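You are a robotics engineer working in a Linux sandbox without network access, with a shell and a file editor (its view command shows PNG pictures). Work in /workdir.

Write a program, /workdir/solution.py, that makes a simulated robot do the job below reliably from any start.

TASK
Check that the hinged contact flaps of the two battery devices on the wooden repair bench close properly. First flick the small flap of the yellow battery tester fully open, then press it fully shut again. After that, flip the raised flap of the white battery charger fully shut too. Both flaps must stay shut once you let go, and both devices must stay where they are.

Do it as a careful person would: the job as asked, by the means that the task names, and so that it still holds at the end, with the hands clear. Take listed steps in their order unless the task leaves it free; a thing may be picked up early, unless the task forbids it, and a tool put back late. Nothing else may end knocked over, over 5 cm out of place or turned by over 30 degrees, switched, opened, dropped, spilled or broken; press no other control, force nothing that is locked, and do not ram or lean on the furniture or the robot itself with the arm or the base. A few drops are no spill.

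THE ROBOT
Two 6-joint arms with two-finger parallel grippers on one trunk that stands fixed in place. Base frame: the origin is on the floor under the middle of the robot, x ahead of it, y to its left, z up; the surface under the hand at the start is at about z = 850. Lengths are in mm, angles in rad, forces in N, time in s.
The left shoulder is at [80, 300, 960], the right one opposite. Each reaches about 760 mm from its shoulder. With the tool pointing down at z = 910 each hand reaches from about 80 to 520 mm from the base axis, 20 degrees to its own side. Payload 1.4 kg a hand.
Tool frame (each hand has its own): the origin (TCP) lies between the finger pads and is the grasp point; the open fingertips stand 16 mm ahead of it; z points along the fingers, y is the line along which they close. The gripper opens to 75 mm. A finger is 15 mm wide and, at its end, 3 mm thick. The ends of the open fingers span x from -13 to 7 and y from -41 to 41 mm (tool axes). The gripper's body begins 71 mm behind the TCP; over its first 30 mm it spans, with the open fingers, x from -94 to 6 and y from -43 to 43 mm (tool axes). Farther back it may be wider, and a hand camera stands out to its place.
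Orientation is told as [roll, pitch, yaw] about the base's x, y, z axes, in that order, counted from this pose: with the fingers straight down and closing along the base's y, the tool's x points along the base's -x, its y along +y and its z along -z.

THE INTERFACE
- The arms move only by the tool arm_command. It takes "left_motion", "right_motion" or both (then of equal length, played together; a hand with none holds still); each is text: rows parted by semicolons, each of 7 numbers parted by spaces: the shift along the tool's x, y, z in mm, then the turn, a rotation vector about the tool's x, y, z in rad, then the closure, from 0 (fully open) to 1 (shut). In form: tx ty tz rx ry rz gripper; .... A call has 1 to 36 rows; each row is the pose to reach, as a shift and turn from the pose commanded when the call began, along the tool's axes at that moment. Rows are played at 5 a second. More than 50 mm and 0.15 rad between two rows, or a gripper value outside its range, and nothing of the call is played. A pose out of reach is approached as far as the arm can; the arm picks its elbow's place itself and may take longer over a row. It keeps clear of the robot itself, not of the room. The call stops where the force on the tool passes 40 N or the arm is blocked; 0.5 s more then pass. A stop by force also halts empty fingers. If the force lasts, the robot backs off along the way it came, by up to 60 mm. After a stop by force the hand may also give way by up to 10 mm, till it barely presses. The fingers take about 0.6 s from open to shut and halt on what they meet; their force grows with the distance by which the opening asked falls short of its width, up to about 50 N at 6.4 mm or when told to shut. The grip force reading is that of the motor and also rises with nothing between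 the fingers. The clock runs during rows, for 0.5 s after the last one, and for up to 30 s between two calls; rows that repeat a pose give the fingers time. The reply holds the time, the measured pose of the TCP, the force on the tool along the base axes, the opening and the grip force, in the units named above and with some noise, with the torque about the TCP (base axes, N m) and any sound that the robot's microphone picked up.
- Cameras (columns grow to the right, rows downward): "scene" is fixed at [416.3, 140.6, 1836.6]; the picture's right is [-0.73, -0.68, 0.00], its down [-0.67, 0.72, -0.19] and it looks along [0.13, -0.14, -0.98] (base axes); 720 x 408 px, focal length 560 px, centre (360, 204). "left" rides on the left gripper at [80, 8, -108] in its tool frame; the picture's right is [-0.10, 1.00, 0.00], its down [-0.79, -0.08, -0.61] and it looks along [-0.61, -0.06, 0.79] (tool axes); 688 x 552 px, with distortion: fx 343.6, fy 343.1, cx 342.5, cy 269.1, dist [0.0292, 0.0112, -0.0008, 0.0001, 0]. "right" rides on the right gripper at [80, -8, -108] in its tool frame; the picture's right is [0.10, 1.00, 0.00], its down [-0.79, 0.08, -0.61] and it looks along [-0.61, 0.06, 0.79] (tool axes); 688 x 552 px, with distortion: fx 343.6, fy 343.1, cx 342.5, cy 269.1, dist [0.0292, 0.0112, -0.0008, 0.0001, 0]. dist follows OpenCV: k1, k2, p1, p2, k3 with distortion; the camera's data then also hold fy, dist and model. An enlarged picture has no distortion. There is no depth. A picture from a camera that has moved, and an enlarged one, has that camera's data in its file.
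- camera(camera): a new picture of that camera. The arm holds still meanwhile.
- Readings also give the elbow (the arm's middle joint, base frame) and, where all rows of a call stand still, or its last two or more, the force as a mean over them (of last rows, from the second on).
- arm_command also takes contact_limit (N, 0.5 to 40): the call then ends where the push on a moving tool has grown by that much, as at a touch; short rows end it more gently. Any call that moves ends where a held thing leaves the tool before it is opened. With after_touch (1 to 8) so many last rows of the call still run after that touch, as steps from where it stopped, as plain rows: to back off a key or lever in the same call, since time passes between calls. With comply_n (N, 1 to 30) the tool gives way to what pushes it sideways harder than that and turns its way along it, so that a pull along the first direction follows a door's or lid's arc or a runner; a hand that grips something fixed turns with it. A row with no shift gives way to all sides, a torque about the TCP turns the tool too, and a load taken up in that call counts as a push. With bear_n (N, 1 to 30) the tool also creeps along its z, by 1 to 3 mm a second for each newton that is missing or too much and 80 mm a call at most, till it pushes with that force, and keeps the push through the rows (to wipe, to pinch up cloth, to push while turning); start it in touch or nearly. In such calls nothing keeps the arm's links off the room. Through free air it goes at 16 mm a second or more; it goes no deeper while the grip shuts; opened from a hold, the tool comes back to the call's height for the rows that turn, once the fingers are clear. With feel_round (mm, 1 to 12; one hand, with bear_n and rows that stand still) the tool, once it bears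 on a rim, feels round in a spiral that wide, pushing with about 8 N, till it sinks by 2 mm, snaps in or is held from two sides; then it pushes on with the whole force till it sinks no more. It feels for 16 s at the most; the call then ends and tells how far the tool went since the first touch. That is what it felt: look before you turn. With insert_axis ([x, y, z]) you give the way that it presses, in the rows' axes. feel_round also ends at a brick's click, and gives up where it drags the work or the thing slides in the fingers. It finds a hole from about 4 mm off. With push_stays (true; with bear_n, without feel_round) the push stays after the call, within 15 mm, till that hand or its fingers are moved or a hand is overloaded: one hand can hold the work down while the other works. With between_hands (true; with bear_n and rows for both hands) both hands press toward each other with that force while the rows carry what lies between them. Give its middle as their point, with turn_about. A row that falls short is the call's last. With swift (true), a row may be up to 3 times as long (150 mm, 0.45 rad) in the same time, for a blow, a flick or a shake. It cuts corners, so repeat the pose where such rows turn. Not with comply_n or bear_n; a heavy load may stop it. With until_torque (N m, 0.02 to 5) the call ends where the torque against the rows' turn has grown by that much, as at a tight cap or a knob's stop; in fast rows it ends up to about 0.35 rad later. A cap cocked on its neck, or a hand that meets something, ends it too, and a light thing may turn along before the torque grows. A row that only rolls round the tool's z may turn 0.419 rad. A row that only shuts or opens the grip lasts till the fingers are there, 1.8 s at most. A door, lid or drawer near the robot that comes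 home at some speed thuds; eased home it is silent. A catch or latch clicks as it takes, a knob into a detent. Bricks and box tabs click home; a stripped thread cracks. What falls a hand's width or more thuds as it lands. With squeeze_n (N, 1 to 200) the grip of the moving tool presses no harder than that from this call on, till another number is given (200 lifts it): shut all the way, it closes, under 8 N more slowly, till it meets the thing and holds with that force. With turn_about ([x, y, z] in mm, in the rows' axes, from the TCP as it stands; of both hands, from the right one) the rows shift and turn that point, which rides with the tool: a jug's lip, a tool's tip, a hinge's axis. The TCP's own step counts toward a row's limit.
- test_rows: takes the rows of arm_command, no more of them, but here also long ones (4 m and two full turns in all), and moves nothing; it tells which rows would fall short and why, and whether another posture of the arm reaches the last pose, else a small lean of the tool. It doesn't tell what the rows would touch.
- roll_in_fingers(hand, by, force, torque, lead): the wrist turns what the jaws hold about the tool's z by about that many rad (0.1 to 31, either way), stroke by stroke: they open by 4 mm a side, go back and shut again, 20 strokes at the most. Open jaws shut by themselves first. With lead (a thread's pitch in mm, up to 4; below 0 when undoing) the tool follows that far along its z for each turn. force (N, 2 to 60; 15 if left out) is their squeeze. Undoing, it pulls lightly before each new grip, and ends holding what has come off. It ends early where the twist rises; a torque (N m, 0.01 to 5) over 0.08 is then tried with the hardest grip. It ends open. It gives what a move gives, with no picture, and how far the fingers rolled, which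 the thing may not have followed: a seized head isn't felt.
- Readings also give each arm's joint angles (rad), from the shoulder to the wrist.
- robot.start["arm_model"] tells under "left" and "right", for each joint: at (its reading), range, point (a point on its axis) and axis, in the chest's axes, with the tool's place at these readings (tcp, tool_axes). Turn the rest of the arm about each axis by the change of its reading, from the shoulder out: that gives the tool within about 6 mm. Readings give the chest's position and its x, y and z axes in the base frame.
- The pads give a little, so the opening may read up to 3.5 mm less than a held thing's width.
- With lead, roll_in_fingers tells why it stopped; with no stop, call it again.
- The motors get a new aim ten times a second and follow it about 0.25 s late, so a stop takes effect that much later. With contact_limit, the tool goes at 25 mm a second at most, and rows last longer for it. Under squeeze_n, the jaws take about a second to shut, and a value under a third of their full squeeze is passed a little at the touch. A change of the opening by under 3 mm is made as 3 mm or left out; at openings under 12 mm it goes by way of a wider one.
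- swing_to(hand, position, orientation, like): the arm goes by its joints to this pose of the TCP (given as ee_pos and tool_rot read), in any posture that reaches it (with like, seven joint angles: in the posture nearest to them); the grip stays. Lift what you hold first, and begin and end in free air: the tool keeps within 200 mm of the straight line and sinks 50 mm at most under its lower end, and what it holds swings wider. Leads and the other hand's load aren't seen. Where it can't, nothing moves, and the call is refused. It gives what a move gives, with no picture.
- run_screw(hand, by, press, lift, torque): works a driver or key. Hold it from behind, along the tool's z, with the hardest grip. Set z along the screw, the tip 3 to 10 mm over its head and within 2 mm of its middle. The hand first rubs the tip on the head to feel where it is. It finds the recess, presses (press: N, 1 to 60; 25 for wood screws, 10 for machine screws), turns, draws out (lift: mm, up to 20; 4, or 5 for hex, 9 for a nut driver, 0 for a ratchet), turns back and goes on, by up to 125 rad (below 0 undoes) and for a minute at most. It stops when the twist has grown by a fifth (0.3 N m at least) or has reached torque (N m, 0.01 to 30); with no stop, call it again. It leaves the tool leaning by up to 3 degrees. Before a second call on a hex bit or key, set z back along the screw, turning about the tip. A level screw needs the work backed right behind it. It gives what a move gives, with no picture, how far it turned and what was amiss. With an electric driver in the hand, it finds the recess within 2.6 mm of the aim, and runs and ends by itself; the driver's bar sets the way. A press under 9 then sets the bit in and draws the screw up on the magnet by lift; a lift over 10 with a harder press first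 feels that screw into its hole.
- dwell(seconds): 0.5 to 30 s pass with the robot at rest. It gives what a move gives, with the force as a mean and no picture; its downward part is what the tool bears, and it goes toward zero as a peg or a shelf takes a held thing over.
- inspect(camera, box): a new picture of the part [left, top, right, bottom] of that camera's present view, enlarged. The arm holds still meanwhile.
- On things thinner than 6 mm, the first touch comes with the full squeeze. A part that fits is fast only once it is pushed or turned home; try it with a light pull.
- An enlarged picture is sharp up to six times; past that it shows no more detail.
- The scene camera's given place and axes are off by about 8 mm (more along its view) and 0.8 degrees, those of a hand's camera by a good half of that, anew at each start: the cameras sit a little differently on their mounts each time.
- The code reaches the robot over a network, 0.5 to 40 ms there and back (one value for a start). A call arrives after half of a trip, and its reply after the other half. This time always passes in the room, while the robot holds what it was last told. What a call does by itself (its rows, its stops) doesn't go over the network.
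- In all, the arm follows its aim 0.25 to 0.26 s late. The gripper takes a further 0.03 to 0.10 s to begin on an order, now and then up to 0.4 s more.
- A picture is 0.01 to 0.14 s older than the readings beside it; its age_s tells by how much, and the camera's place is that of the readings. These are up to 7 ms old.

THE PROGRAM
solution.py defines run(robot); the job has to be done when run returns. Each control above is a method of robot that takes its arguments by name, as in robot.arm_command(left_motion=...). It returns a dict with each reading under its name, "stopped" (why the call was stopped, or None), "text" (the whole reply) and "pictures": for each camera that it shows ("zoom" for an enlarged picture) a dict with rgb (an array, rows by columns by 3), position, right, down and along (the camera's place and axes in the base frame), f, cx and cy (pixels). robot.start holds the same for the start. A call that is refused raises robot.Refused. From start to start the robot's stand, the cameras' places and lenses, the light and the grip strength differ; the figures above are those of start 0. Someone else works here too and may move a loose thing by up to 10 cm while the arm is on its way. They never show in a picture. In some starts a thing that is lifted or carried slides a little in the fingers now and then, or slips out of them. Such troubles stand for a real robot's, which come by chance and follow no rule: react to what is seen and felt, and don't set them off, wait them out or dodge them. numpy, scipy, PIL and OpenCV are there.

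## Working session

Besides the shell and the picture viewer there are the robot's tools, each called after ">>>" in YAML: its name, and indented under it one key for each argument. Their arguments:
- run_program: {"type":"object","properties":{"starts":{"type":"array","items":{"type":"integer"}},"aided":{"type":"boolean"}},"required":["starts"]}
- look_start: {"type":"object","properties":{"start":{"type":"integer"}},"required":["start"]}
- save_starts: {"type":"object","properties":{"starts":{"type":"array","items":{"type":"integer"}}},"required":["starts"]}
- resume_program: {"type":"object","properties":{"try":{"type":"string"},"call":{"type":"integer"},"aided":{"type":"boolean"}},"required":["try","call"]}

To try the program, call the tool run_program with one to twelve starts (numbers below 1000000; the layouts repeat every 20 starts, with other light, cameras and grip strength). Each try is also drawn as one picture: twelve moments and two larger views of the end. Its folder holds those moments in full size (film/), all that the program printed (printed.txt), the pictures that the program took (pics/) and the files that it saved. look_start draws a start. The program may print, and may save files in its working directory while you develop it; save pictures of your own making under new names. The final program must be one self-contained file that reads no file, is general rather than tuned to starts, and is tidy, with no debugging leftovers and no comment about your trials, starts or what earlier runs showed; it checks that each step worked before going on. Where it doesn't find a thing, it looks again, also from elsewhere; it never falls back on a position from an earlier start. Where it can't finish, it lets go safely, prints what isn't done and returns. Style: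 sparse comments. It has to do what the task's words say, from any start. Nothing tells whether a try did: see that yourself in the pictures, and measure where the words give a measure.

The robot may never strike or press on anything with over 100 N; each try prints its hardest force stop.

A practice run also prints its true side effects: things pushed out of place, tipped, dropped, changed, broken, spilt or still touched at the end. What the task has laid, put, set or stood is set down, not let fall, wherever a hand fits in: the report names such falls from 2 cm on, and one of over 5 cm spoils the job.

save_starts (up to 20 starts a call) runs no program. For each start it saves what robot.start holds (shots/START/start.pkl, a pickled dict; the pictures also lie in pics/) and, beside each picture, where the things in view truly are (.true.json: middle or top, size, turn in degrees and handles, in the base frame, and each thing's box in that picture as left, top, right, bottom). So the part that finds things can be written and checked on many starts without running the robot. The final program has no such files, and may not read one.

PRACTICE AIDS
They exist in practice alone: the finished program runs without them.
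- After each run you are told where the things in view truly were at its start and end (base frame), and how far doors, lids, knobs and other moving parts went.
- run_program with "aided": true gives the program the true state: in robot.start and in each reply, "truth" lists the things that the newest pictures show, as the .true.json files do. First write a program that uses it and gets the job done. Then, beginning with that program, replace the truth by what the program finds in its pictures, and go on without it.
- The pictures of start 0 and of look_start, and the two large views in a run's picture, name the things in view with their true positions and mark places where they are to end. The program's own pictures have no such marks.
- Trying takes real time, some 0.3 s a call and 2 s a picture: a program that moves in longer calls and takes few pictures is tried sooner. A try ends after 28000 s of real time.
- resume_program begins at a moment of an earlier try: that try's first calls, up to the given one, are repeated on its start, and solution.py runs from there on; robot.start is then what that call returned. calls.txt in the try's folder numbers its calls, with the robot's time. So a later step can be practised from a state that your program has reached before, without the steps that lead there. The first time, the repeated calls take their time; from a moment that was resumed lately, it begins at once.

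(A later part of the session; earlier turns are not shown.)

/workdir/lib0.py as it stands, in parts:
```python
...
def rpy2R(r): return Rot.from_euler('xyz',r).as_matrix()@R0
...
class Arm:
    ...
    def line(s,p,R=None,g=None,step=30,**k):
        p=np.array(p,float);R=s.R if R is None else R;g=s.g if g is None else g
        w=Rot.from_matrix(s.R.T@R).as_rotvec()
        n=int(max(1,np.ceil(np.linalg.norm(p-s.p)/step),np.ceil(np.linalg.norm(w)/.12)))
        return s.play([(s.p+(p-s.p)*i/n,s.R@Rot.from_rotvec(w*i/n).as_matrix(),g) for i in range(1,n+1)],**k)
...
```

```bash
cd /workdir; cat > mont.py <<'E'
import sys,glob
from PIL import Image,ImageDraw
def mont(fs,out,cols=3,sc=1.,flip=True):
    ims=[]
    for f in fs:
        im=Image.open(f).convert('RGB')
        if flip and ('left' in f or 'right' in f): im=im.rotate(180)
        im=im.resize((int(im.width*sc),int(im.height*sc)),Image.LANCZOS)
        ImageDraw.Draw(im).text((3,3),'/'.join(f.split('/')[-3::2]),fill=(255,255,0));ims.append(im)
    w=max(i.width for i in ims);h=max(i.height for i in ims)
    W=Image.new('RGB',(w*cols,h*((len(ims)+cols-1)//cols)))
    for i,im in enumerate(ims): W.paste(im,(i%cols*w,i//cols*h))
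    W.save(out)
if __name__=='__main__': mont(sys.argv[4:],sys.argv[1],int(sys.argv[2]),float(sys.argv[3]))
E
ls runs/003_start0/pics/*.png; F=$(ls runs/003_start0/pics/*_left.png | tail -n +2); python3 mont.py /tmp/a.png 2 1 $(echo $F | cut -d' ' -f1-4);python3 mont.py /tmp/b.png 2 1 $(echo $F | cut -d' ' -f5-8); python3 mont.py /tmp/c.png 2 1 $(ls runs/003_start0/pics/*_right.png | tail -n +2)
```

```text
runs/003_start0/pics/000_left.png
runs/003_start0/pics/000_right.png
runs/003_start0/pics/000_scene.png
runs/003_start0/pics/003_left.png
runs/003_start0/pics/005_left.png
runs/003_start0/pics/008_left.png
runs/003_start0/pics/010_left.png
runs/003_start0/pics/011_scene.png
runs/003_start0/pics/013_left.png
runs/003_start0/pics/015_left.png
runs/003_start0/pics/018_left.png
runs/003_start0/pics/020_left.png
runs/003_start0/pics/025_right.png
runs/003_start0/pics/027_right.png
runs/003_start0/pics/030_right.png
runs/003_start0/pics/032_right.png
```

View /tmp/a.png

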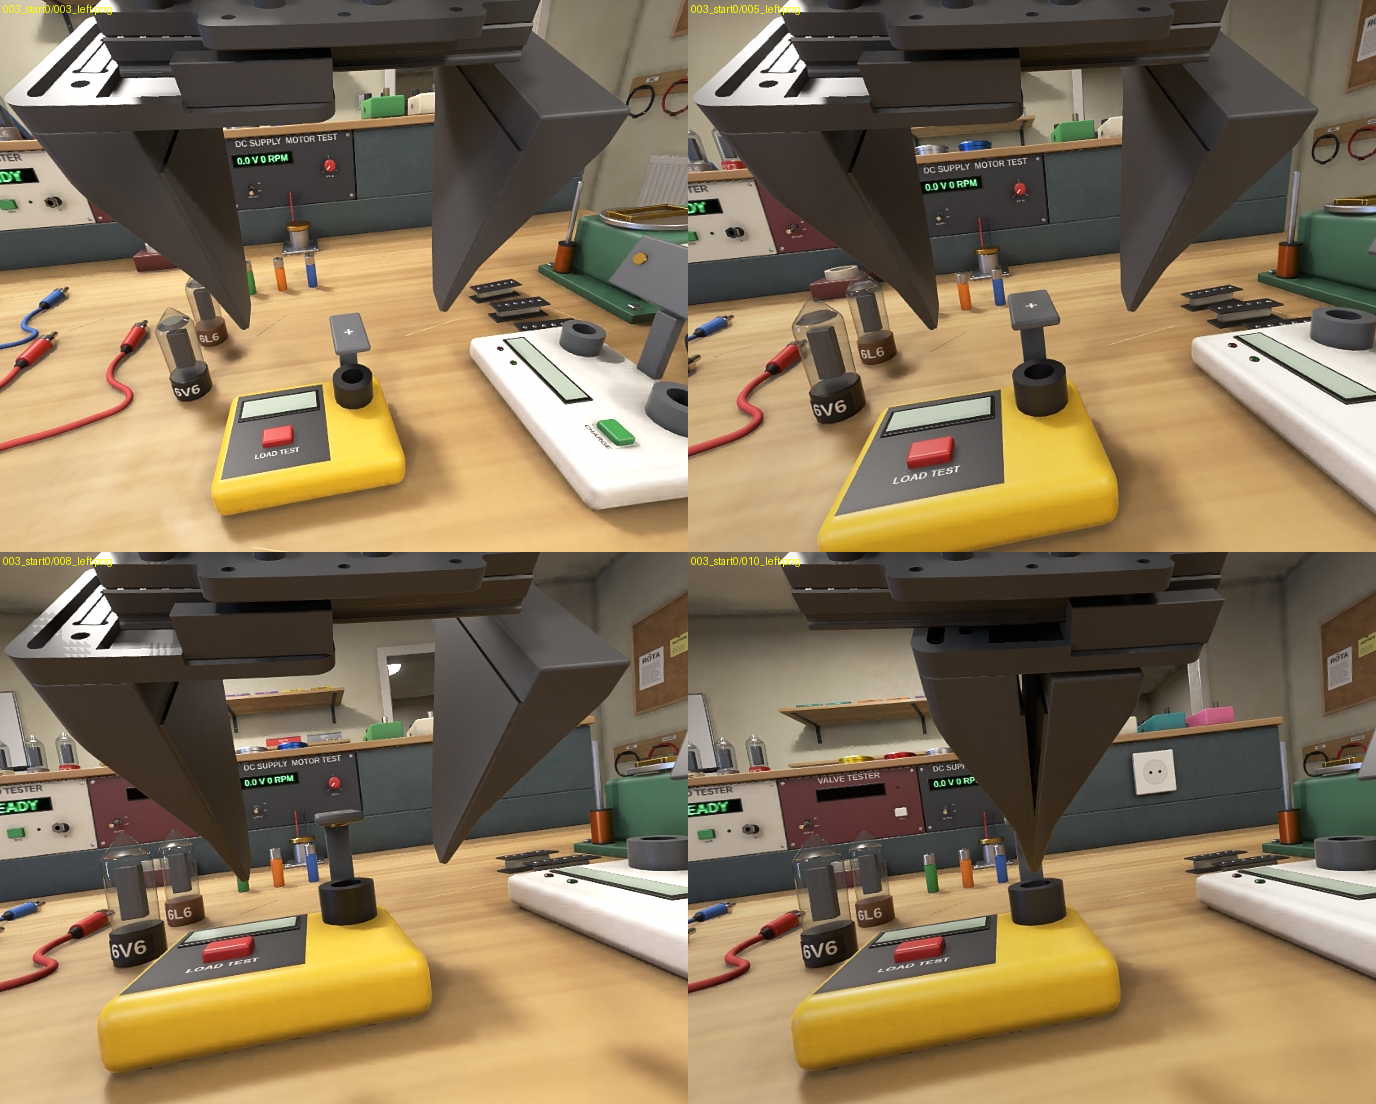

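View /tmp/b.png

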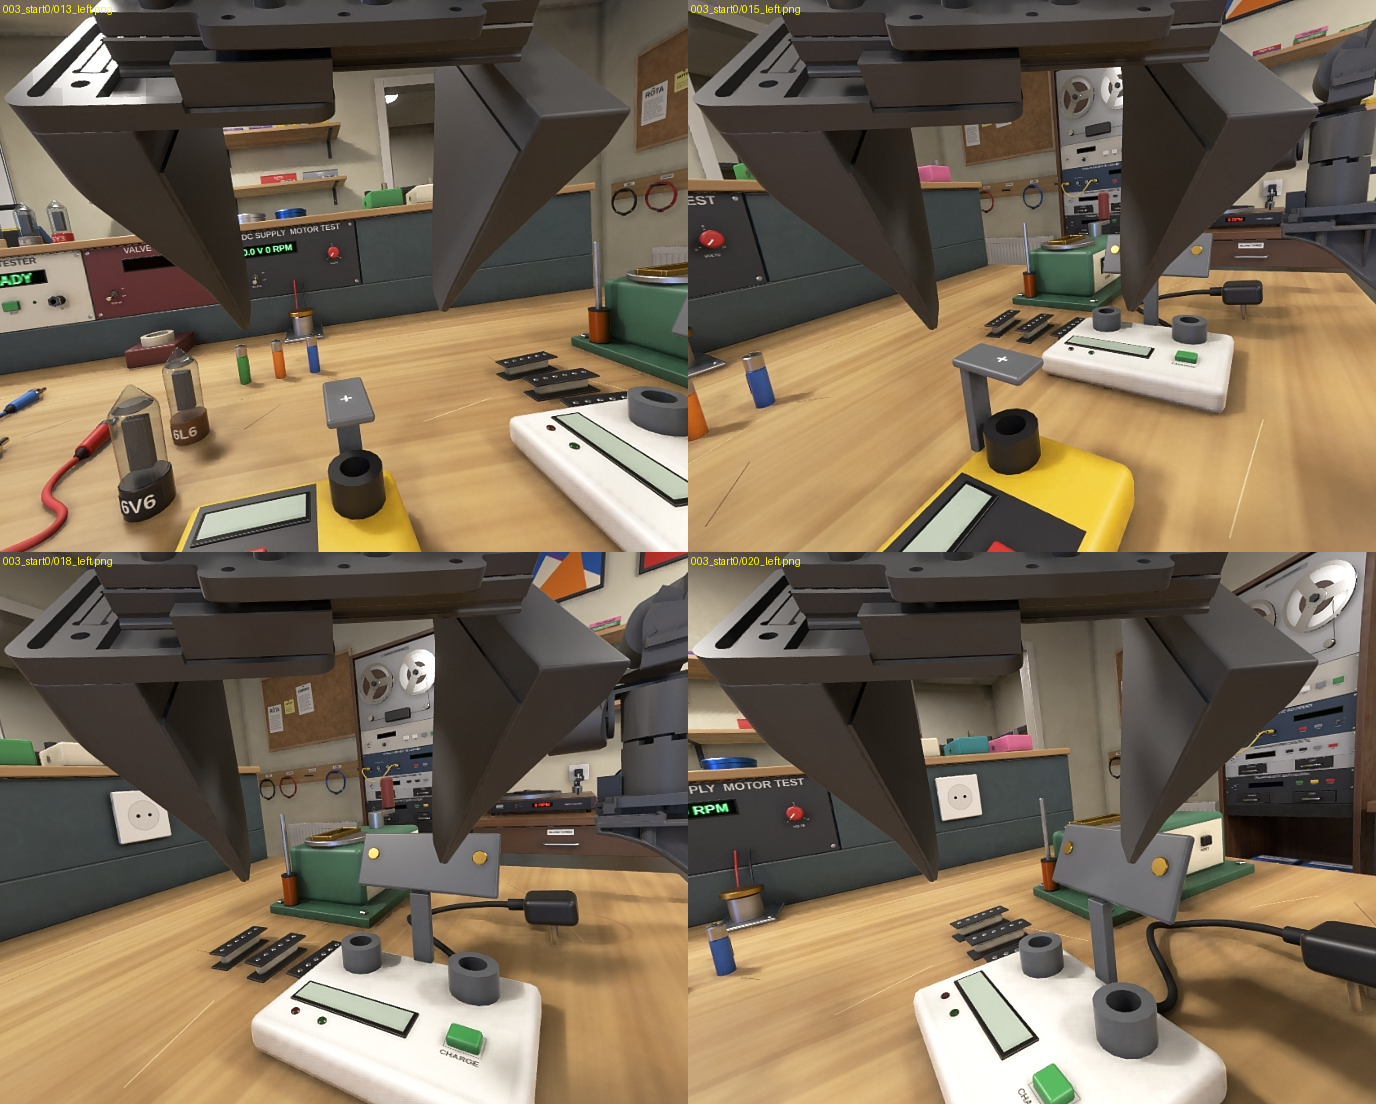

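View /tmp/c.png

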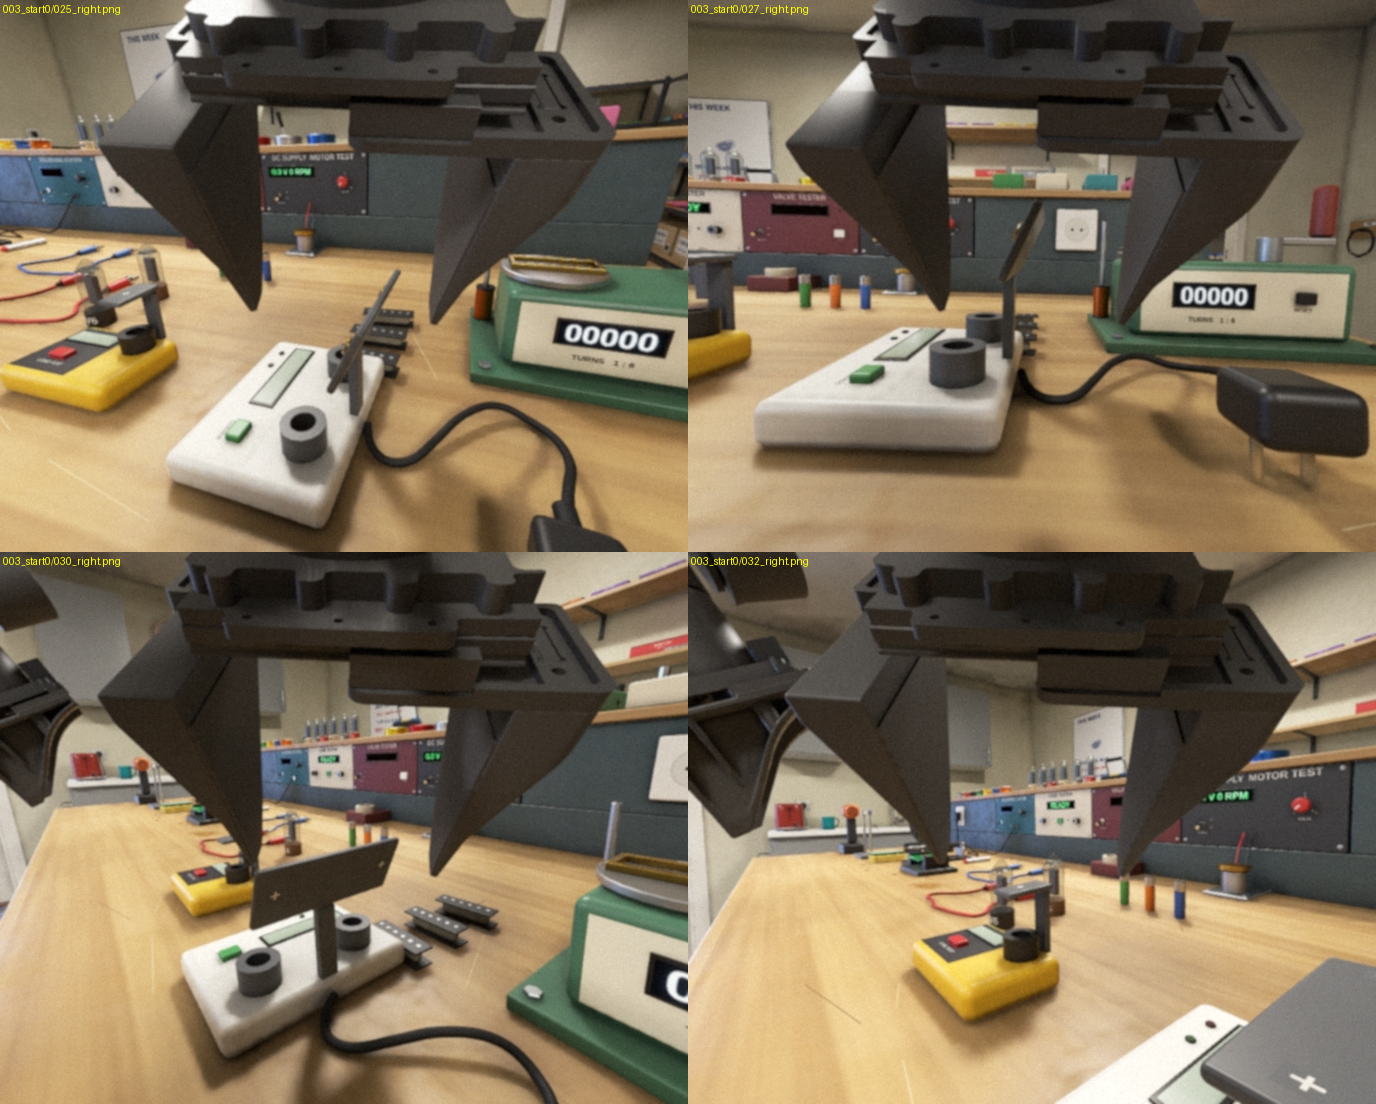

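```bash
cd /workdir; cat >> lib0.py <<'E'
def show(A,tag=''):
    r=A.last
    print(tag,'cmd',A.p.round(1),'meas',r[A.side+'_ee_pos'],r[A.side+'_tool_rot'],r[A.side+'_wrist_force'],[l for l in r['text'].split('\n') if 'reach' in l or 'ound' in l or 'heard' in l])
def tr(r,name):
    t=r['truth']
    t=t['things'] if isinstance(t,dict) and 'things' in t else t
    for x in t:
        if x['name']==name: return x
E
cat lib0.py > solution.py; cat >> solution.py <<'E'
def run(robot):
    print(type(robot.start['truth']),str(robot.start['truth'])[:200])
    L=Arm(robot,'left');A=Arm(robot,'right')
    L.line(L.p+[0,0,100],rpy2R([0,-.4,0]),1)
    A.line(A.p+[0,0,100],rpy2R([0,-.4,0]))
    L.line([480,60,1050],rpy2R([0,-1.0,0]));show(L)
    A.line([440,-80,1070],rpy2R([0,-.9,1.45]));show(A)
    robot.camera(camera='right')
    robot.inspect(camera='right',box=[170,130,520,410])
    L.line([480,60,1050],rpy2R([0,-1.0,0])@Rot.from_rotvec([0,0,1.57]).as_matrix());show(L)
    robot.camera(camera='right')
    robot.inspect(camera='right',box=[170,130,520,410])
    robot.camera(camera='scene')
    L.line([450,300,1000],rpy2R([0,-.5,0]))
    A.line([500,-130,1030],rpy2R([0,-.8,.3]),1)
    A.line([590,-110,1000],rpy2R([0,-.8,.3]),1)
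    A.line([590,-110,965]);show(A)
    robot.camera(camera='right')
    for y in range(-100,-30,4):
        A.line([590,y,965]);show(A)
        a=tr(A.last,'charger contact flap')
        r=robot.camera(camera='right')
        print(a and a['now'],tr(r,'charger contact flap')['now'],tr(r,'battery charger')['centre'])
E
```

```text
(no output)
```

>>> run_program:
  starts: [0]
  aided: true

```text
start 0: the program ran to its end; ended at 34 s after 51 calls; force stops 0; side effects: none; picture: runs/004_start0/film.png
truly, at the start (base frame, mm): battery tester contact flap middle [632.0, 164.0, 930.0], turned to -3.0 degrees (shut 0.0, open 115.0); charger contact flap middle [609.0, -71.0, 946.0], turned to 115.0 degrees (shut 0.0, open 115.0); battery charger plug middle [532.0, -180.0, 871.0], turned 89.0 degrees; battery tester test button middle [598.0, 220.0, 878.0], slid to -0.0 (shut 0.0, open 3.0); battery tester middle [611.0, 200.0, 889.0], turned -90.0 degrees; battery charger cord middle [619.0, -148.0, 862.0]; amplifier valve middle [695.0, 305.0, 893.0], turned -90.0 degrees; hand tools drawer middle [537.0, -68.0, 731.0], slid to 0.0 (shut 0.0, open 300.0); pickup winder reset button middle [718.0, -320.0, 904.0], slid to -0.0 (shut 0.0, open 3.0); red test lead middle [699.0, 445.0, 853.0]; charger charge button middle [565.0, 8.0, 875.0], slid to -0.0 (shut 0.0, open 3.0); components drawer middle [537.0, 575.0, 731.0], slid to 0.0 (shut 0.0, open 300.0); battery charger middle [610.0, -10.0, 888.0], turned 180.0 degrees; amplifier valve middle [780.0, 305.0, 893.0], turned -90.0 degrees; winder faceplate middle [775.0, -205.0, 941.0], turned to 0.0 degrees (shut 0.0, open 360.0); pickup bobbin middle [696.0, -45.0, 858.0], turned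 -94.0 degrees
truly, at the end (base frame, mm): battery tester contact flap middle [632.0, 164.0, 930.0], turned to -3.0 degrees (shut 0.0, open 115.0); charger contact flap middle [609.0, -42.0, 927.0], turned to -3.0 degrees (shut 0.0, open 115.0); charger charge button middle [565.0, 8.0, 875.0], slid to -0.0 (shut 0.0, open 3.0); battery charger middle [610.0, -10.0, 888.0], turned 180.0 degrees; pickup bobbin middle [696.0, -45.0, 858.0], turned -94.0 degrees; battery charger cord middle [619.0, -148.0, 862.0]; pickup bobbin middle [745.0, -45.0, 858.0], turned -89.0 degrees; battery tester test button middle [598.0, 220.0, 878.0], slid to -0.0 (shut 0.0, open 3.0); pickup bobbin middle [795.0, -45.0, 858.0], turned -83.0 degrees; battery tester middle [611.0, 200.0, 889.0], turned -90.0 degrees; hand tools drawer middle [537.0, -68.0, 731.0], slid to 0.0 (shut 0.0, open 300.0); winder faceplate middle [775.0, -205.0, 941.0], turned to 0.0 degrees (shut 0.0, open 360.0); winding wire spool middle [820.0, -153.0, 882.0], turned 90.0 degrees; amplifier valve middle [695.0, 305.0, 893.0], turned -90.0 degrees; pickup winder reset button middle [718.0, -320.0, 904.0], slid to -0.0 (shut 0.0, open 3.0); red test lead middle [699.0, 445.0, 853.0]
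truly, parts that move: battery tester contact flap turns from 0 (shut) to 115 (open) degrees: -3 at the start, -3 to -3 on the way, -3 at the end; charger contact flap turns from 0 (shut) to 115 (open) degrees: 115 at the start, -3 to 115 on the way, -3 at the end; battery tester test button slides from 0 (shut) to 3 (open) mm: -0 at the start, -0 to -0 on the way, -0 at the end; hand tools drawer slides from 0 (shut) to 300 (open) mm: 0 at the start, 0 to 0 on the way, 0 at the end; pickup winder reset button slides from 0 (shut) to 3 (open) mm: -0 at the start, -0 to -0 on the way, -0 at the end; charger charge button slides from 0 (shut) to 3 (open) mm: -0 at the start, -0 to -0 on the way, -0 at the end; components drawer slides from 0 (shut) to 300 (open) mm: 0 at the start, 0 to 0 on the way, 0 at the end; winder faceplate turns from 0 (shut) to 360 (open) degrees: 0 at the start, 0 to 0 on the way, 0 at the end
-0.901, 1.442] [-9.3, -1.5, -5.8] []
 cmd [ 480.   60. 1050.] meas [480.4, 59.6, 1050.4] [0.997, -0.009, -1.569] [1.1, 0.7, 0.6] []
 cmd [ 590. -110.  965.] meas [590.1, -108.0, 973.6] [0.002, -0.813, 0.297] [5.3, 2.4, 3.9] []
 cmd [ 590. -100.  965.] meas [589.3, -103.4, 967.4] [0.0, -0.803, 0.302] [-6.9, -3.4, -2.3] []
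115.0 115.0 [610.0, -10.0, 888.0]
 cmd [590. -96. 965.] meas [588.6, -97.2, 967.7] [0.0, -0.807, 0.307] [-7.7, -4.0, -1.0] []
115.0 115.0 [610.0, -10.0, 888.0]
 cmd [590. -92. 965.] meas [589.3, -93.6, 968.4] [0.0, -0.81, 0.307] [-3.4, -2.7, -0.8] []
115.0 115.0 [610.0, -10.0, 888.0]
 cmd [590. -88. 965.] meas [590.3, -89.6, 969.4] [0.0, -0.812, 0.307] [-5.1, -3.0, -1.8] []
115.0 115.0 [610.0, -10.0, 888.0]
 cmd [590. -84. 965.] meas [590.0, -86.3, 969.3] [0.0, -0.81, 0.307] [-7.0, -3.1, -2.1] []
115.0 115.0 [610.0, -10.0, 888.0]
 cmd [590. -80. 965.] meas [589.5, -81.5, 969.0] [0.0, -0.81, 0.307] [-6.7, -3.0, -2.1] []
114.8 114.8 [610.0, -10.0, 888.0]
 cmd [590. -76. 965.] meas [589.6, -78.2, 969.4] [0.0, -0.812, 0.307] [-10.5, -5.6, -3.0] []
110.0 110.0 [610.0, -10.0, 888.0]
 cmd [590. -72. 965.] meas [589.9, -73.9, 970.1] [0.0, -0.812, 0.307] [-3.2, -2.3, 0.1] []
103.4 103.4 [610.0, -10.0, 888.0]
 cmd [590. -68. 965.] meas [589.9, -70.5, 969.5] [0.0, -0.812, 0.305] [-6.2, -3.6, -1.4] []
98.7 98.7 [610.0, -10.0, 888.0]
 cmd [590. -64. 965.] meas [589.5, -66.5, 969.4] [0.0, -0.81, 0.307] [-6.5, -3.6, -1.7] []
93.1 93.1 [610.0, -10.0, 888.0]
 cmd [590. -60. 965.] meas [589.4, -62.0, 969.7] [0.0, -0.81, 0.307] [-6.3, -4.1, -1.8] []
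83.3 82.9 [610.0, -10.0, 888.0]
 cmd [590. -56. 965.] meas [589.1, -58.0, 969.9] [0.002, -0.81, 0.307] [-10.5, -6.1, -3.5] []
26.1 18.8 [610.0, -10.0, 888.0]
 cmd [590. -52. 965.] meas [589.2, -53.6, 969.5] [0.002, -0.81, 0.305] [-7.8, -4.4, -1.8] ['heard: thud']
-3.0 -3.0 [610.0, -10.0, 888.0]
 cmd [590. -48. 965.] meas [589.7, -50.5, 969.6] [0.002, -0.81, 0.305] [-2.0, -2.7, -0.9] []
-3.0 -3.0 [610.0, -10.0, 888.0]
 cmd [590. -44. 965.] meas [589.4, -46.1, 969.6] [0.002, -0.809, 0.307] [-9.8, -5.5, -2.4] []
-3.0 -3.0 [610.0, -10.0, 888.0]
 cmd [590. -40. 965.] meas [589.3, -42.1, 969.2] [0.002, -0.809, 0.307] [-10.7, -6.5, -3.6] []
-3.0 -3.0 [610.0, -10.0, 888.0]
 cmd [590. -36. 965.] meas [589.4, -38.6, 969.5] [0.002, -0.809, 0.307] [-5.7, -3.8, -2.5] []
-3.0 -3.0 [610.0, -10.0, 888.0]
 cmd [590. -32. 965.] meas [589.8, -34.7, 969.1] [0.002, -0.809, 0.307] [-6.9, -4.9, -3.2] []
-3.0 -3.0 [610.0, -10.0, 888.0]
```

```bash
cd /workdir; ls runs/004_start0/pics/*.png | head -9; python3 - <<'E'
import glob
from mont import *
fs=sorted(glob.glob('runs/004_start0/pics/*.png'))[3:7]
ims=[Image.open(f).rotate(180) for f in fs]
W=Image.new('RGB',(1376,1104))
for i,im in enumerate(ims): W.paste(im,(i%2*688,i//2*552))
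W.save('/tmp/a.png')
E
head -8 runs/004_start0/printed.txt
```

```text
runs/004_start0/pics/000_left.png
runs/004_start0/pics/000_right.png
runs/004_start0/pics/000_scene.png
runs/004_start0/pics/006_right.png
runs/004_start0/pics/007_zoom.png
runs/004_start0/pics/010_right.png
runs/004_start0/pics/011_zoom.png
runs/004_start0/pics/012_scene.png
runs/004_start0/pics/018_right.png
<class 'list'> [{'name': 'battery tester contact flap', 'centre': [632.0, 164.0, 930.0], 'handles': [[612.0, 164.0, 929.0]], 'moves': 'turns', 'axis': [0.0, 1.0, 0.0], 'pivot': [652.0, 164.0, 931.0], 'now': -3.0, 's
 cmd [ 480.   60. 1050.] meas [478.2, 62.8, 1050.2] [0.002, -0.995, -0.005] [1.4, -0.5, 1.7] []
 cmd [ 440.  -80. 1070.] meas [440.3, -82.3, 1070.1] [-0.009, -0.901, 1.442] [-9.3, -1.5, -5.8] []
 cmd [ 480.   60. 1050.] meas [480.4, 59.6, 1050.4] [0.997, -0.009, -1.569] [1.1, 0.7, 0.6] []
 cmd [ 590. -110.  965.] meas [590.1, -108.0, 973.6] [0.002, -0.813, 0.297] [5.3, 2.4, 3.9] []
 cmd [ 590. -100.  965.] meas [589.3, -103.4, 967.4] [0.0, -0.803, 0.302] [-6.9, -3.4, -2.3] []
115.0 115.0 [610.0, -10.0, 888.0]
 cmd [590. -96. 965.] meas [588.6, -97.2, 967.7] [0.0, -0.807, 0.307] [-7.7, -4.0, -1.0] []
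```

View /tmp/a.png

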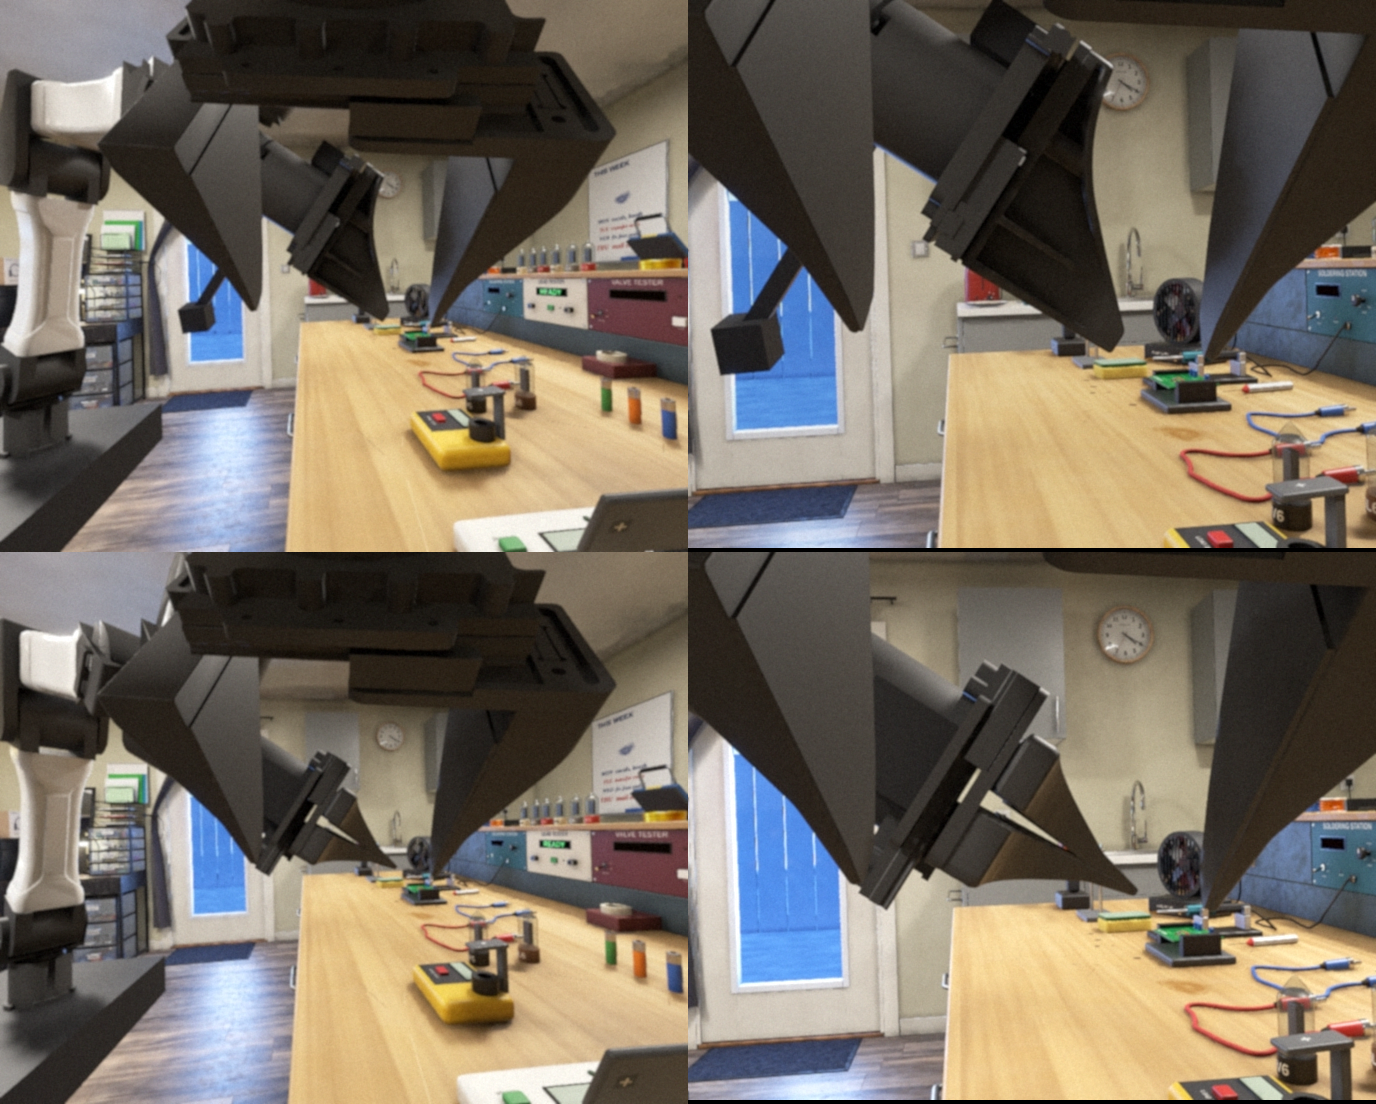

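```bash
cd /workdir; cat > meas.py <<'E'
import json,numpy as np
np.set_printoptions(precision=1,suppress=True)
def bp(c,u,v,z):
    d=np.array(c['along'])+np.array(c['right'])*(u-c['cx'])/c['f']+np.array(c['down'])*(v-c['cy'])/c['f']
    p=np.array(c['position']);return p+d*(z-p[2])/d[2]
c=json.load(open('runs/002_start0/pics/001_zoom.json'))
f=lambda u,v,z:bp(c,u/2+150-.25,v/2-.25,z)
o=f(378,538,881)-[598-610,220-200,31]
for n,z,pts in [('panel',876,[(336,279),(567,501),(346,730),(117,502)]),('lcd',877,[(347,325),(398,377),(213,564),(162,511)]),('frame',877,[(347,312),(412,377),(215,578),(149,512)]),('btn',881,[(394,489),(430,522),(362,589),(327,556)]),('flap',933,[(372,91),(524,237),(444,316),(292,171)]),('plus',933,[(417,214)]),('body',868,[(474,112),(752,377),(356,775),(82,505)]),('well',876,[(537,255),(470,321)])]:
    print(n,[f(*p,z)-o for p in pts])
c=json.load(open('runs/002_start0/pics/002_zoom.json'))
f=lambda u,v,z:bp(c,(u-840)/2+150-.25,v/2-.25,z)
o=f(1323,620,878)-[565-610,18,28]
for n,z,pts in [('lcd',875,[(1056,336),(1265,528),(1219,576),(1011,383)]),('frame',875,[(1056,329),(1272,528),(1219,584),(1003,383)]),('btn',878,[(1323,587),(1359,620),(1327,656),(1289,621)]),('led',875,[(1010,435),(1064,486)]),('well',894,[(1207,266),(1430,470),(1151,266),(1264,266),(1176,266),(1239,266)]),('body',868,[(1187,140),(1592,508),(1312,808),(903,424)]),('flaptop',967,[(1281,27),(1592,302)]),('flapbot',925,[(1229,133),(1533,404)]),('brass',952,[(1284,107),(1522,322)]),('post',874,[(1352,318),(1390,350),(1406,336)])]:
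    print(n,[f(*p,z)-o for p in pts])
E
python3 meas.py
```

```text
panel [array([ 34.2, -12. ,  26. ]), array([-34.5, -12.1,  26. ]), array([-34.4,  52.9,  26. ]), array([34.2, 52.4, 26. ])]
lcd [array([25.3, -6.7, 27. ]), array([ 9.7, -6.3, 27. ]), array([10.1, 47.6, 27. ]), array([25.8, 47.2, 27. ])]
frame [array([27.3, -8.7, 27. ]), array([ 7.5, -8.3, 27. ]), array([ 7.7, 49.4, 27. ]), array([27.6, 49.2, 27. ])]
btn [array([-7.2, 10.6, 31. ]), array([-17.6,  10.3,  31. ]), array([-17.1,  29.7,  31. ]), array([-6.9, 29.9, 31. ])]
flap [array([ 42.2, -46.1,  83. ]), array([ -0.9, -45.9,  83. ]), array([ -0.5, -23.9,  83. ]), array([ 42.4, -23.7,  83. ])]
plus [array([ 18. , -34.7,  83. ])]
body [array([ 40.2, -57.3,  18. ]), array([-43.3, -57.2,  18. ]), array([-41.1,  58.9,  18. ]), array([41.1, 58.8, 18. ])]
well [array([  6.8, -44.6,  26. ]), array([  7.2, -25. ,  26. ])]
lcd [array([58.6, 10. , 25. ]), array([-16.8,  10.1,  25. ]), array([-16.9,  27.5,  25. ]), array([58.4, 27.2, 25. ])]
frame [array([60. ,  8.6, 25. ]), array([-18.2,   8.9,  25. ]), array([-18.4,  29. ,  25. ]), array([59.9, 28.6, 25. ])]
btn [array([-39. ,  11.7,  28. ]), array([-51.8,  11.7,  28. ]), array([-52.2,  24.2,  28. ]), array([-38.8,  24.2,  28. ])]
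led [array([48.8, 37.4, 25. ]), array([29. , 37.6, 25. ])]
well [array([ 38.2, -27.2,  44. ]), array([-40.7, -26.8,  44. ]), array([ 48.7, -17.3,  44. ]), array([ 27.5, -37.2,  44. ]), array([ 44. , -21.7,  44. ]), array([ 32.2, -32.8,  44. ])]
body [array([ 72.7, -53.8,  18. ]), array([-74.2, -53.2,  18. ]), array([-75.2,  54.5,  18. ]), array([73.2, 53.6, 18. ])]
flaptop [array([ 48.2, -68.7, 117. ]), array([-52.9, -69.1, 117. ])]
flapbot [array([ 50.4, -50.1,  75. ]), array([-53. , -50.5,  75. ])]
brass [array([ 37.8, -58.1, 102. ]), array([-41.5, -57.7, 102. ])]
post [array([  5.6, -46.7,  24. ]), array([ -7.6, -47.2,  24. ]), array([ -8.1, -52.8,  24. ])]
```

```bash
cd /workdir; cat > vis.py <<'E'
import numpy as np, cv2
from scipy.spatial.transform import Rotation as Rot

BENCH_Z = 850.0
OPEN = np.radians(115)
WOOD = (190, 150, 98)
GREY = (92, 93, 102)
BLACK = (28, 28, 30)
LCD = (172, 190, 175)
OPPONENT = np.array([[1 / 3, 1 / 3, 1 / 3], [1.0, -1.0, 0], [0.5, 0.5, -1.0]], np.float32)


def rot(v):
    return Rot.from_rotvec(v).as_matrix()


def unit(v):
    return np.asarray(v, float) / np.linalg.norm(v)


def box(x0, x1, y0, y1, z0, z1, r=0.0):
    lo, hi = np.array([x0, y0, z0]) + r, np.array([x1, y1, z1]) - r
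    arc = np.linspace(0, np.pi / 2, 5 if r > 2 else 3 if r else 1)
    cap = np.unique(np.round([[np.cos(a) * np.cos(b), np.sin(a) * np.cos(b), np.sin(b)]
                              for a in arc for b in arc], 6), axis=0)
    signs = [np.array(s) * 2 - 1 for s in np.ndindex(2, 2, 2)]
    return np.vstack([np.where(s > 0, hi, lo) + r * s * cap for s in signs])


def drum(x, y, r, z0, z1):
    a = np.linspace(0, 2 * np.pi, 24, endpoint=False)
    return np.vstack([np.c_[x + r * np.cos(a), y + r * np.sin(a), np.full(24, z)] for z in {z0, z1}])


class Model:
    def __init__(self, name, top, flat, standing, pivot, ahead, length, width, thick, flap, above, below):
        self.name, self.top, self.flat, self.standing = name, top, flat, standing
        self.pivot, self.ahead = np.array(pivot, float), np.array(ahead, float)
        self.axis = np.cross(self.ahead, [0, 0, 1])
        self.length, self.width, self.thick = length, width, thick
        self.flap, self.above, self.below = flap, above, below

    def flap_axes(self, angle):
        return rot(self.axis * angle) @ np.c_[self.ahead, -self.axis, [0, 0, 1]]

    def parts(self, angle, eye):
        out = [(p, c, False) for p, c in self.flat]
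        for group in sorted(self.standing, key=lambda g: -np.linalg.norm((g[0][0].mean(0) - eye)[:2])):
            out += [(p, c, False) for p, c in group]
        if angle is not None:
            A = self.flap_axes(angle)
            marks = self.above if (eye - self.pivot) @ A[:, 2] > 0 else self.below
            out += [(self.pivot + p @ A.T, c, True) for p, c in [(self.flap, GREY)] + marks]
        return out


class View:
    def __init__(self, pic):
        rgb = np.ascontiguousarray(pic["rgb"])
        self.f, self.c = float(pic["f"]), np.array([pic["cx"], pic["cy"]], float)
        if pic.get("dist") is not None:
            K = np.array([[self.f, 0, self.c[0]], [0, pic.get("fy", self.f), self.c[1]], [0, 0, 1]])
            K2 = K.copy()
            K2[1, 1] = self.f
            rgb = cv2.undistort(rgb, K, np.array(pic["dist"], float), None, K2)
        self.rgb = rgb
        self.img = cv2.GaussianBlur(rgb.astype(np.float32), (0, 0), 0.8) @ OPPONENT.T
        self.R = Rot.from_matrix(np.c_[pic["right"], pic["down"], pic["along"]]).as_matrix()
        self.pos = np.array(pic["position"], float)
        self.h, self.w = rgb.shape[:2]
        self.hidden = np.zeros((self.h, self.w), bool)

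    def project(self, P):
        X = (P - self.pos) @ self.R
        return self.c + self.f * X[..., :2] / np.maximum(X[..., 2:], 5.0)

    def mm(self, P):
        return self.f / max((P - self.pos) @ self.R[:, 2], 5.0)


class Pose:
    def __init__(self, R, t, angle):
        self.R, self.t, self.angle = R, np.array(t, float), angle

    def __call__(self, P):
        return P @ self.R.T + self.t

    def back(self, P):
        return (P - self.t) @ self.R


def paint(view, model, pose):
    parts = model.parts(pose.angle, pose.back(view.pos))
    ids = np.zeros((view.h, view.w), np.uint8)
    hulls = []
    for i, (P, _, _) in enumerate(parts):
        uv = view.project(pose(P))
        k = cv2.convexHull(uv.astype(np.float32), returnPoints=False).ravel()
        cv2.fillConvexPoly(ids, np.round(uv[k] * 8).astype(np.int32), i + 1, shift=3)
        hulls.append((P[k], uv[k]))
    colours = np.array([WOOD] + [c for _, c, _ in parts], np.float32) @ OPPONENT.T
    return ids, hulls, colours, [m for _, _, m in parts]


def outline(view, model, pose, gap=3.0):
    ids, hulls, colours, moving = paint(view, model, pose)
    rows = []
    for i, (P, uv) in enumerate(hulls):
        d = np.roll(uv, -1, 0) - uv
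        size = np.linalg.norm(d, axis=1) + 1e-9
        ends = np.cumsum(size)
        s = np.arange(gap / 2, min(ends[-1], 6000), gap)
        k = np.searchsorted(ends, s)
        a = (1 - (ends[k] - s) / size[k])[:, None]
        Q = P[k] * (1 - a) + np.roll(P, -1, 0)[k] * a
        p = view.project(pose(Q))
        n = np.c_[d[k, 1], -d[k, 0]] / size[k, None]
        ok = (p > 6).all(1) & (p < [view.w - 7, view.h - 7]).all(1)
        Q, p, n = Q[ok], p[ok], n[ok]
        at = lambda img, o: img[tuple(np.round(p + o * n).astype(int).T[::-1])]
        inner, outer = at(ids, -1.5), at(ids, 2.0)
        step = colours[outer] - colours[i + 1]
        size = np.linalg.norm(step, axis=1)
        ok = (inner == i + 1) & (outer <= i) & (size > 20) & ~at(view.hidden, 0)
        rows.append(np.c_[Q, p, n, step / np.maximum(size, 1)[:, None],
                          np.full(len(p), moving[i]), np.full(len(p), i)][ok])
    rows = np.vstack(rows)
    return rows[:, :3], rows[:, 3:5], rows[:, 5:7], rows[:, 7:10], rows[:, 10] > 0, rows[:, 11].astype(int)


def edge_response(view, p, n, step, reach):
    s = np.arange(-reach - 1, reach + 2, dtype=float)
    grid = (p[:, None] + s[:, None] * n[:, None]).astype(np.float32)
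    line = cv2.remap(view.img, grid[..., 0], grid[..., 1], cv2.INTER_LINEAR, borderMode=cv2.BORDER_REPLICATE)
    slope = (line[:, 2:] - line[:, :-2]) / 2
    along = np.einsum("nsc,nc->ns", slope, step)
    return s[1:-1], np.maximum(along, 0) * np.clip(along / (np.linalg.norm(slope, axis=2) + 1e-6), 0, 1)


def find_edges(view, p, n, step, reach):
    s, g = edge_response(view, p, n, step, reach)
    peak = np.zeros_like(g)
    peak[:, 1:-1] = g[:, 1:-1] * (g[:, 1:-1] >= g[:, :-2]) * (g[:, 1:-1] >= g[:, 2:])
    k = np.clip(np.argmax(np.sqrt(peak) * np.exp(-0.5 * (s / reach) ** 2), 1), 1, len(s) - 2)
    i = np.arange(len(p))
    a, b, c = g[i, k - 1], g[i, k], g[i, k + 1]
    shift = s[k] + np.clip(0.5 * (a - c) / np.minimum(a - 2 * b + c, -1e-6), -0.5, 0.5)
    return shift, np.clip((peak[i, k] - 1.5) / 4, 0, 1)


def refine(view, model, pose, prior, sigma, reaches):
    """Pulls the model's outline onto the picture's edges; sigma: trust in the prior (shift, turn, flap)."""
    for reach in reaches:
        scale = view.mm(pose.t)
        Q, p, n, step, moving, part = outline(view, model, pose)
        if len(Q) < 30:
            break
        px = int(max(3, round(reach * scale)))
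        shift, weight = find_edges(view, p, n, step, px)
        X = pose(Q)
        C = (X - view.pos) @ view.R
        G = (np.c_[n, -(n * C[:, :2]).sum(1) / C[:, 2]] * view.f / C[:, 2:]) @ view.R.T
        swing = np.cross(model.axis, Q - model.pivot) @ pose.R.T * moving[:, None]
        J = np.c_[G, np.cross(X - pose.t, G), (G * swing).sum(1)]
        off = np.r_[prior.t - pose.t, Rot.from_matrix(prior.R @ pose.R.T).as_rotvec(), 0]
        W = np.diag(1 / np.square(sigma))
        d = np.zeros(7)
        for spread in (0.7, 0.5, 0.35, 0.25, 0.25):
            w = weight / (1 + ((shift - J @ d) / (spread * px)) ** 2) ** 2 / (4 + px * px / 4)
            d = np.linalg.solve(J.T @ (J * w[:, None]) + W, J.T @ (w * shift) + W @ off)
        pose = Pose(rot(d[3:6]) @ pose.R, pose.t + d[:3], None if pose.angle is None else pose.angle + d[6])
    return pose


def support(view, model, pose, tolerance=1.0):
    """Per outline point: whether the picture has the edge there, and whether it lies on the flap."""
    Q, p, n, step, moving, part = outline(view, model, pose)
    if not len(Q):
        return np.zeros(0), moving
    px = max(1.3, tolerance * view.mm(pose.t))
    shift, weight = find_edges(view, p, n, step, int(2 * px + 2))
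    return weight * np.exp(-0.5 * (shift / px) ** 2), moving
E
cat > models.py <<'E'
from vis import *
TP=dict(bx=42,by=60,top=26,br=7,px0=-34.4,px1=34.4,py0=-12,py1=52.8,lx0=10,lx1=26,ly0=-7,ly1=47,lz=27,ux0=-18,ux1=-6,uy0=10,uy1=30,uz=31,
        wx=18,wy=-36,wr=15,wz=46,hr=8,sx0=39,sx1=45,sw=7,sz=78,fl=44,f0=0,fw=11.5,ft=2,mx=24,pz=81,pvx=42,pvy=-36)
def tester(P):
    P=type('P',(),P)
    return Model('tester',P.top,
      [(box(-P.bx,P.bx,-P.by,P.by,0,P.top,P.br),(215,175,40)),(box(P.px0,P.px1,P.py0,P.py1,P.top,P.top),(70,68,74)),(box(P.lx0,P.lx1,P.ly0,P.ly1,P.lz,P.lz),LCD)],
      [[(box(P.ux0,P.ux1,P.uy0,P.uy1,P.top-1,P.uz,1.5),(205,55,55))],[(drum(P.wx,P.wy,P.wr,P.top,P.wz),(40,38,40))],[(box(P.sx0,P.sx1,P.pvy-P.sw,P.pvy+P.sw,P.top-2,P.sz),GREY)]],
      (P.pvx,P.pvy,P.pz),(-1,0,0),P.fl,2*P.fw,2*P.ft,box(P.f0,P.fl,-P.fw,P.fw,-P.ft,P.ft,1),[],[])
CP=dict(bx=75,by=55,top=24,br=7,px0=-18.5,px1=60.5,py0=8.5,py1=29,lx0=-17,lx1=59,ly0=10,ly1=27.5,lz=25,ux0=-52,ux1=-38,uy0=11,uy1=25,uz=28,
        wx=40,wy=-28,wr=15,wz=44,hr=8,sx0=-55,sx1=-49,sw=7,sz=75,fl=44,f0=0,fw=52,ft=2,mx=24,pz=78,pvx=0,pvy=-52,mr=4)
def charger(P):
    P=type('P',(),P)
    return Model('charger',P.top,
      [(box(-P.bx,P.bx,-P.by,P.by,0,P.top,P.br),(210,207,205)),(box(P.px0,P.px1,P.py0,P.py1,P.top,P.lz),BLACK),(box(P.lx0,P.lx1,P.ly0,P.ly1,P.lz,P.lz),LCD)],
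      [[(box(P.ux0,P.ux1,P.uy0,P.uy1,P.top-1,P.uz,1.5),(65,155,75))]]+[[(drum(s*P.wx,P.wy,P.wr,P.top,P.wz),GREY),(drum(s*P.wx,P.wy,P.hr,P.wz,P.wz),BLACK)] for s in (-1,1)]+[[(box(P.pvx-P.sw,P.pvx+P.sw,P.sx0,P.sx1,P.top-2,P.sz),GREY)]],
      (P.pvx,P.pvy,P.pz),(0,1,0),P.fl,2*P.fw,2*P.ft,box(P.f0,P.fl,-P.fw,P.fw,-P.ft,P.ft,1),[],[(drum(P.mx,s*P.wx,P.mr,-P.ft-.5,-P.ft-.5),(190,145,45)) for s in (-1,1)])
E
cat > dev.py <<'E'
import json,glob,pickle
from PIL import Image
from vis import *
np.set_printoptions(precision=2,suppress=True,linewidth=200)
def load(f):
    c=json.load(open(f[:-4]+'.json'));c['rgb']=np.array(Image.open(f).convert('RGB'));return c
def overlay(view,model,pose,size=460,flip=False):
    Q,p,n,step,mv,part=outline(view,model,pose)
    lo=p.min(0)-15;hi=p.max(0)+15;s=size/(hi-lo).max()
    M=np.array([[s,0,-lo[0]*s],[0,s,-lo[1]*s]])
    im=cv2.warpAffine(view.rgb,M,(size,size),flags=cv2.INTER_CUBIC)
    sup,_=support(view,model,pose)
    for q,w in zip((p-lo)*s,sup): cv2.circle(im,tuple(np.round(q*8).astype(int)),7,(0,255,255) if w>.4 else (255,0,255),-1,cv2.LINE_AA,3)
    return np.ascontiguousarray(im[::-1,::-1]) if flip else im
def sheet(ims,out,cols=3):
    ims=list(ims)
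    while len(ims)%cols: ims.append(np.zeros_like(ims[0]))
    Image.fromarray(np.vstack([np.hstack(ims[i:i+cols]) for i in range(0,len(ims),cols)])).save(out)
def local_match(view,model,pose,yaws=(-.2,-.1,0,.1,.2),scales=(.88,1,1.13)):
    k=min(1,.6/view.mm(pose.t))
    small=cv2.resize(view.img,None,fx=k,fy=k,interpolation=cv2.INTER_AREA)
    pad=30
    small=cv2.copyMakeBorder(small,pad,pad,pad,pad,cv2.BORDER_CONSTANT,value=(OPPONENT@WOOD).tolist())
    best=(-1,None)
    for yaw in yaws:
      for sc in scales:
        q=Pose(pose.R@rot([0,0,yaw]),view.pos+(pose.t-view.pos)*sc,pose.angle)
        ids,_,col,_=paint(view,model,q)
        ys,xs=np.nonzero(ids)
        if len(ys)<50: continue
        T=cv2.resize(col[ids],None,fx=k,fy=k,interpolation=cv2.INTER_AREA)
        x0,y0=max(0,int(xs.min()*k)-4),max(0,int(ys.min()*k)-4)
        T=T[y0:int(ys.max()*k)+5,x0:int(xs.max()*k)+5]
        r=cv2.matchTemplate(small,T,cv2.TM_CCOEFF_NORMED)
        _,v,_,loc=cv2.minMaxLoc(r)
        if v>best[0]:
            uv=view.project(q.t)+(np.array(loc)-pad-[x0,y0])/k
            ray=view.R@unit(np.r_[(uv-view.c)/view.f,1]);a=unit(q.t-view.pos)
            D=rot(np.cross(a,ray))
            best=(v,Pose(D@q.R,view.pos+D@(q.t-view.pos),q.angle))
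    return best
E
cat > t1.py <<'E'
from dev import *
from models import *
T,C=tester(TP),charger(CP)
d='runs/003_start0/pics/'
sets=[(T,[610,200,850],-.05,['runs/002_start0/pics/001_zoom.png']+[d+x+'.png' for x in ['003_left','005_left','008_left','015_left','032_right']]),
(C,[610,-10,850],OPEN,['runs/002_start0/pics/002_zoom.png']+[d+x+'.png' for x in ['018_left','020_left','025_right','027_right','030_right']])]
data=[];ims=[]
for M,t,a,fs in sets:
    for f in fs:
        v=View(load(f));p0=Pose(np.eye(3),t,a)
        s,p=local_match(v,M,p0)
        sig=np.r_[30,30,30,.1,.1,.1,.01] if 'zoom' not in f else np.r_[30,30,15,.02,.02,.1,.01]
        p=refine(v,M,p,p0,sig,[8,6,5,4,3,2,2,1.5,1.5])
        print(f,round(s,2),p.t-t,np.degrees(Rot.from_matrix(p.R).as_rotvec()),np.degrees(p.angle),support(v,M,p)[0].mean())
        ims.append(overlay(v,M,p,flip='zoom' not in f));data.append((M.name,f,p,a))
sheet(ims,'/tmp/a.png',4)
pickle.dump(data,open('fit0.pkl','wb'))
E
python3 t1.py
```

```text
runs/002_start0/pics/001_zoom.png 0.85 [ 4.17 -6.45 -1.64] [-1.16 -0.25 -0.17] -2.6747528781623453 0.8568846220180941
runs/003_start0/pics/003_left.png 0.8 [-4.26 -4.59  6.05] [-2.19 -2.15  2.27] -2.632983821532523 0.878633476941809
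runs/003_start0/pics/005_left.png 0.74 [-4.13 -6.33  8.77] [-2.86 -2.66  1.82] -1.7558546044776708 0.8528849907057272
runs/003_start0/pics/008_left.png 0.61 [-6.98 -4.69  6.64] [-2.78 -1.74  2.06] -2.7594360342875954 0.8109878372635984
runs/003_start0/pics/015_left.png 0.78 [-5.8   5.03  6.71] [0.72 0.36 2.36] -3.2054121617004157 0.8525963743971631
runs/003_start0/pics/032_right.png 0.64 [17.24 17.33 14.54] [-1.15 -6.29  1.48] -3.054978519970906 0.769092467549713
runs/002_start0/pics/002_zoom.png 0.7 [  6.23  -5.25 -11.85] [-0.75 -1.12 -0.02] 114.5518203917625 0.8134462905112934
runs/003_start0/pics/018_left.png 0.61 [-4.93 -0.94  7.89] [-0.13  0.34  1.54] 114.9478494822498 0.6206278477329349
runs/003_start0/pics/020_left.png 0.63 [-6.97 -6.83  9.38] [-3.82 -0.82  1.94] 115.21017793399955 0.6337445689698191
runs/003_start0/pics/025_right.png 0.52 [14.55  7.19  5.35] [-1.47 -4.8   2.88] 115.02920361315651 0.6037887776725498
runs/003_start0/pics/027_right.png 0.41 [11.01  9.02  8.8 ] [-2.34 -3.06  2.94] 114.995312845396 0.5647123717587097
runs/003_start0/pics/030_right.png 0.43 [14.14  6.38 -0.63] [-2.31 -5.88  3.01] 115.73644033154972 0.6682246816159285
```

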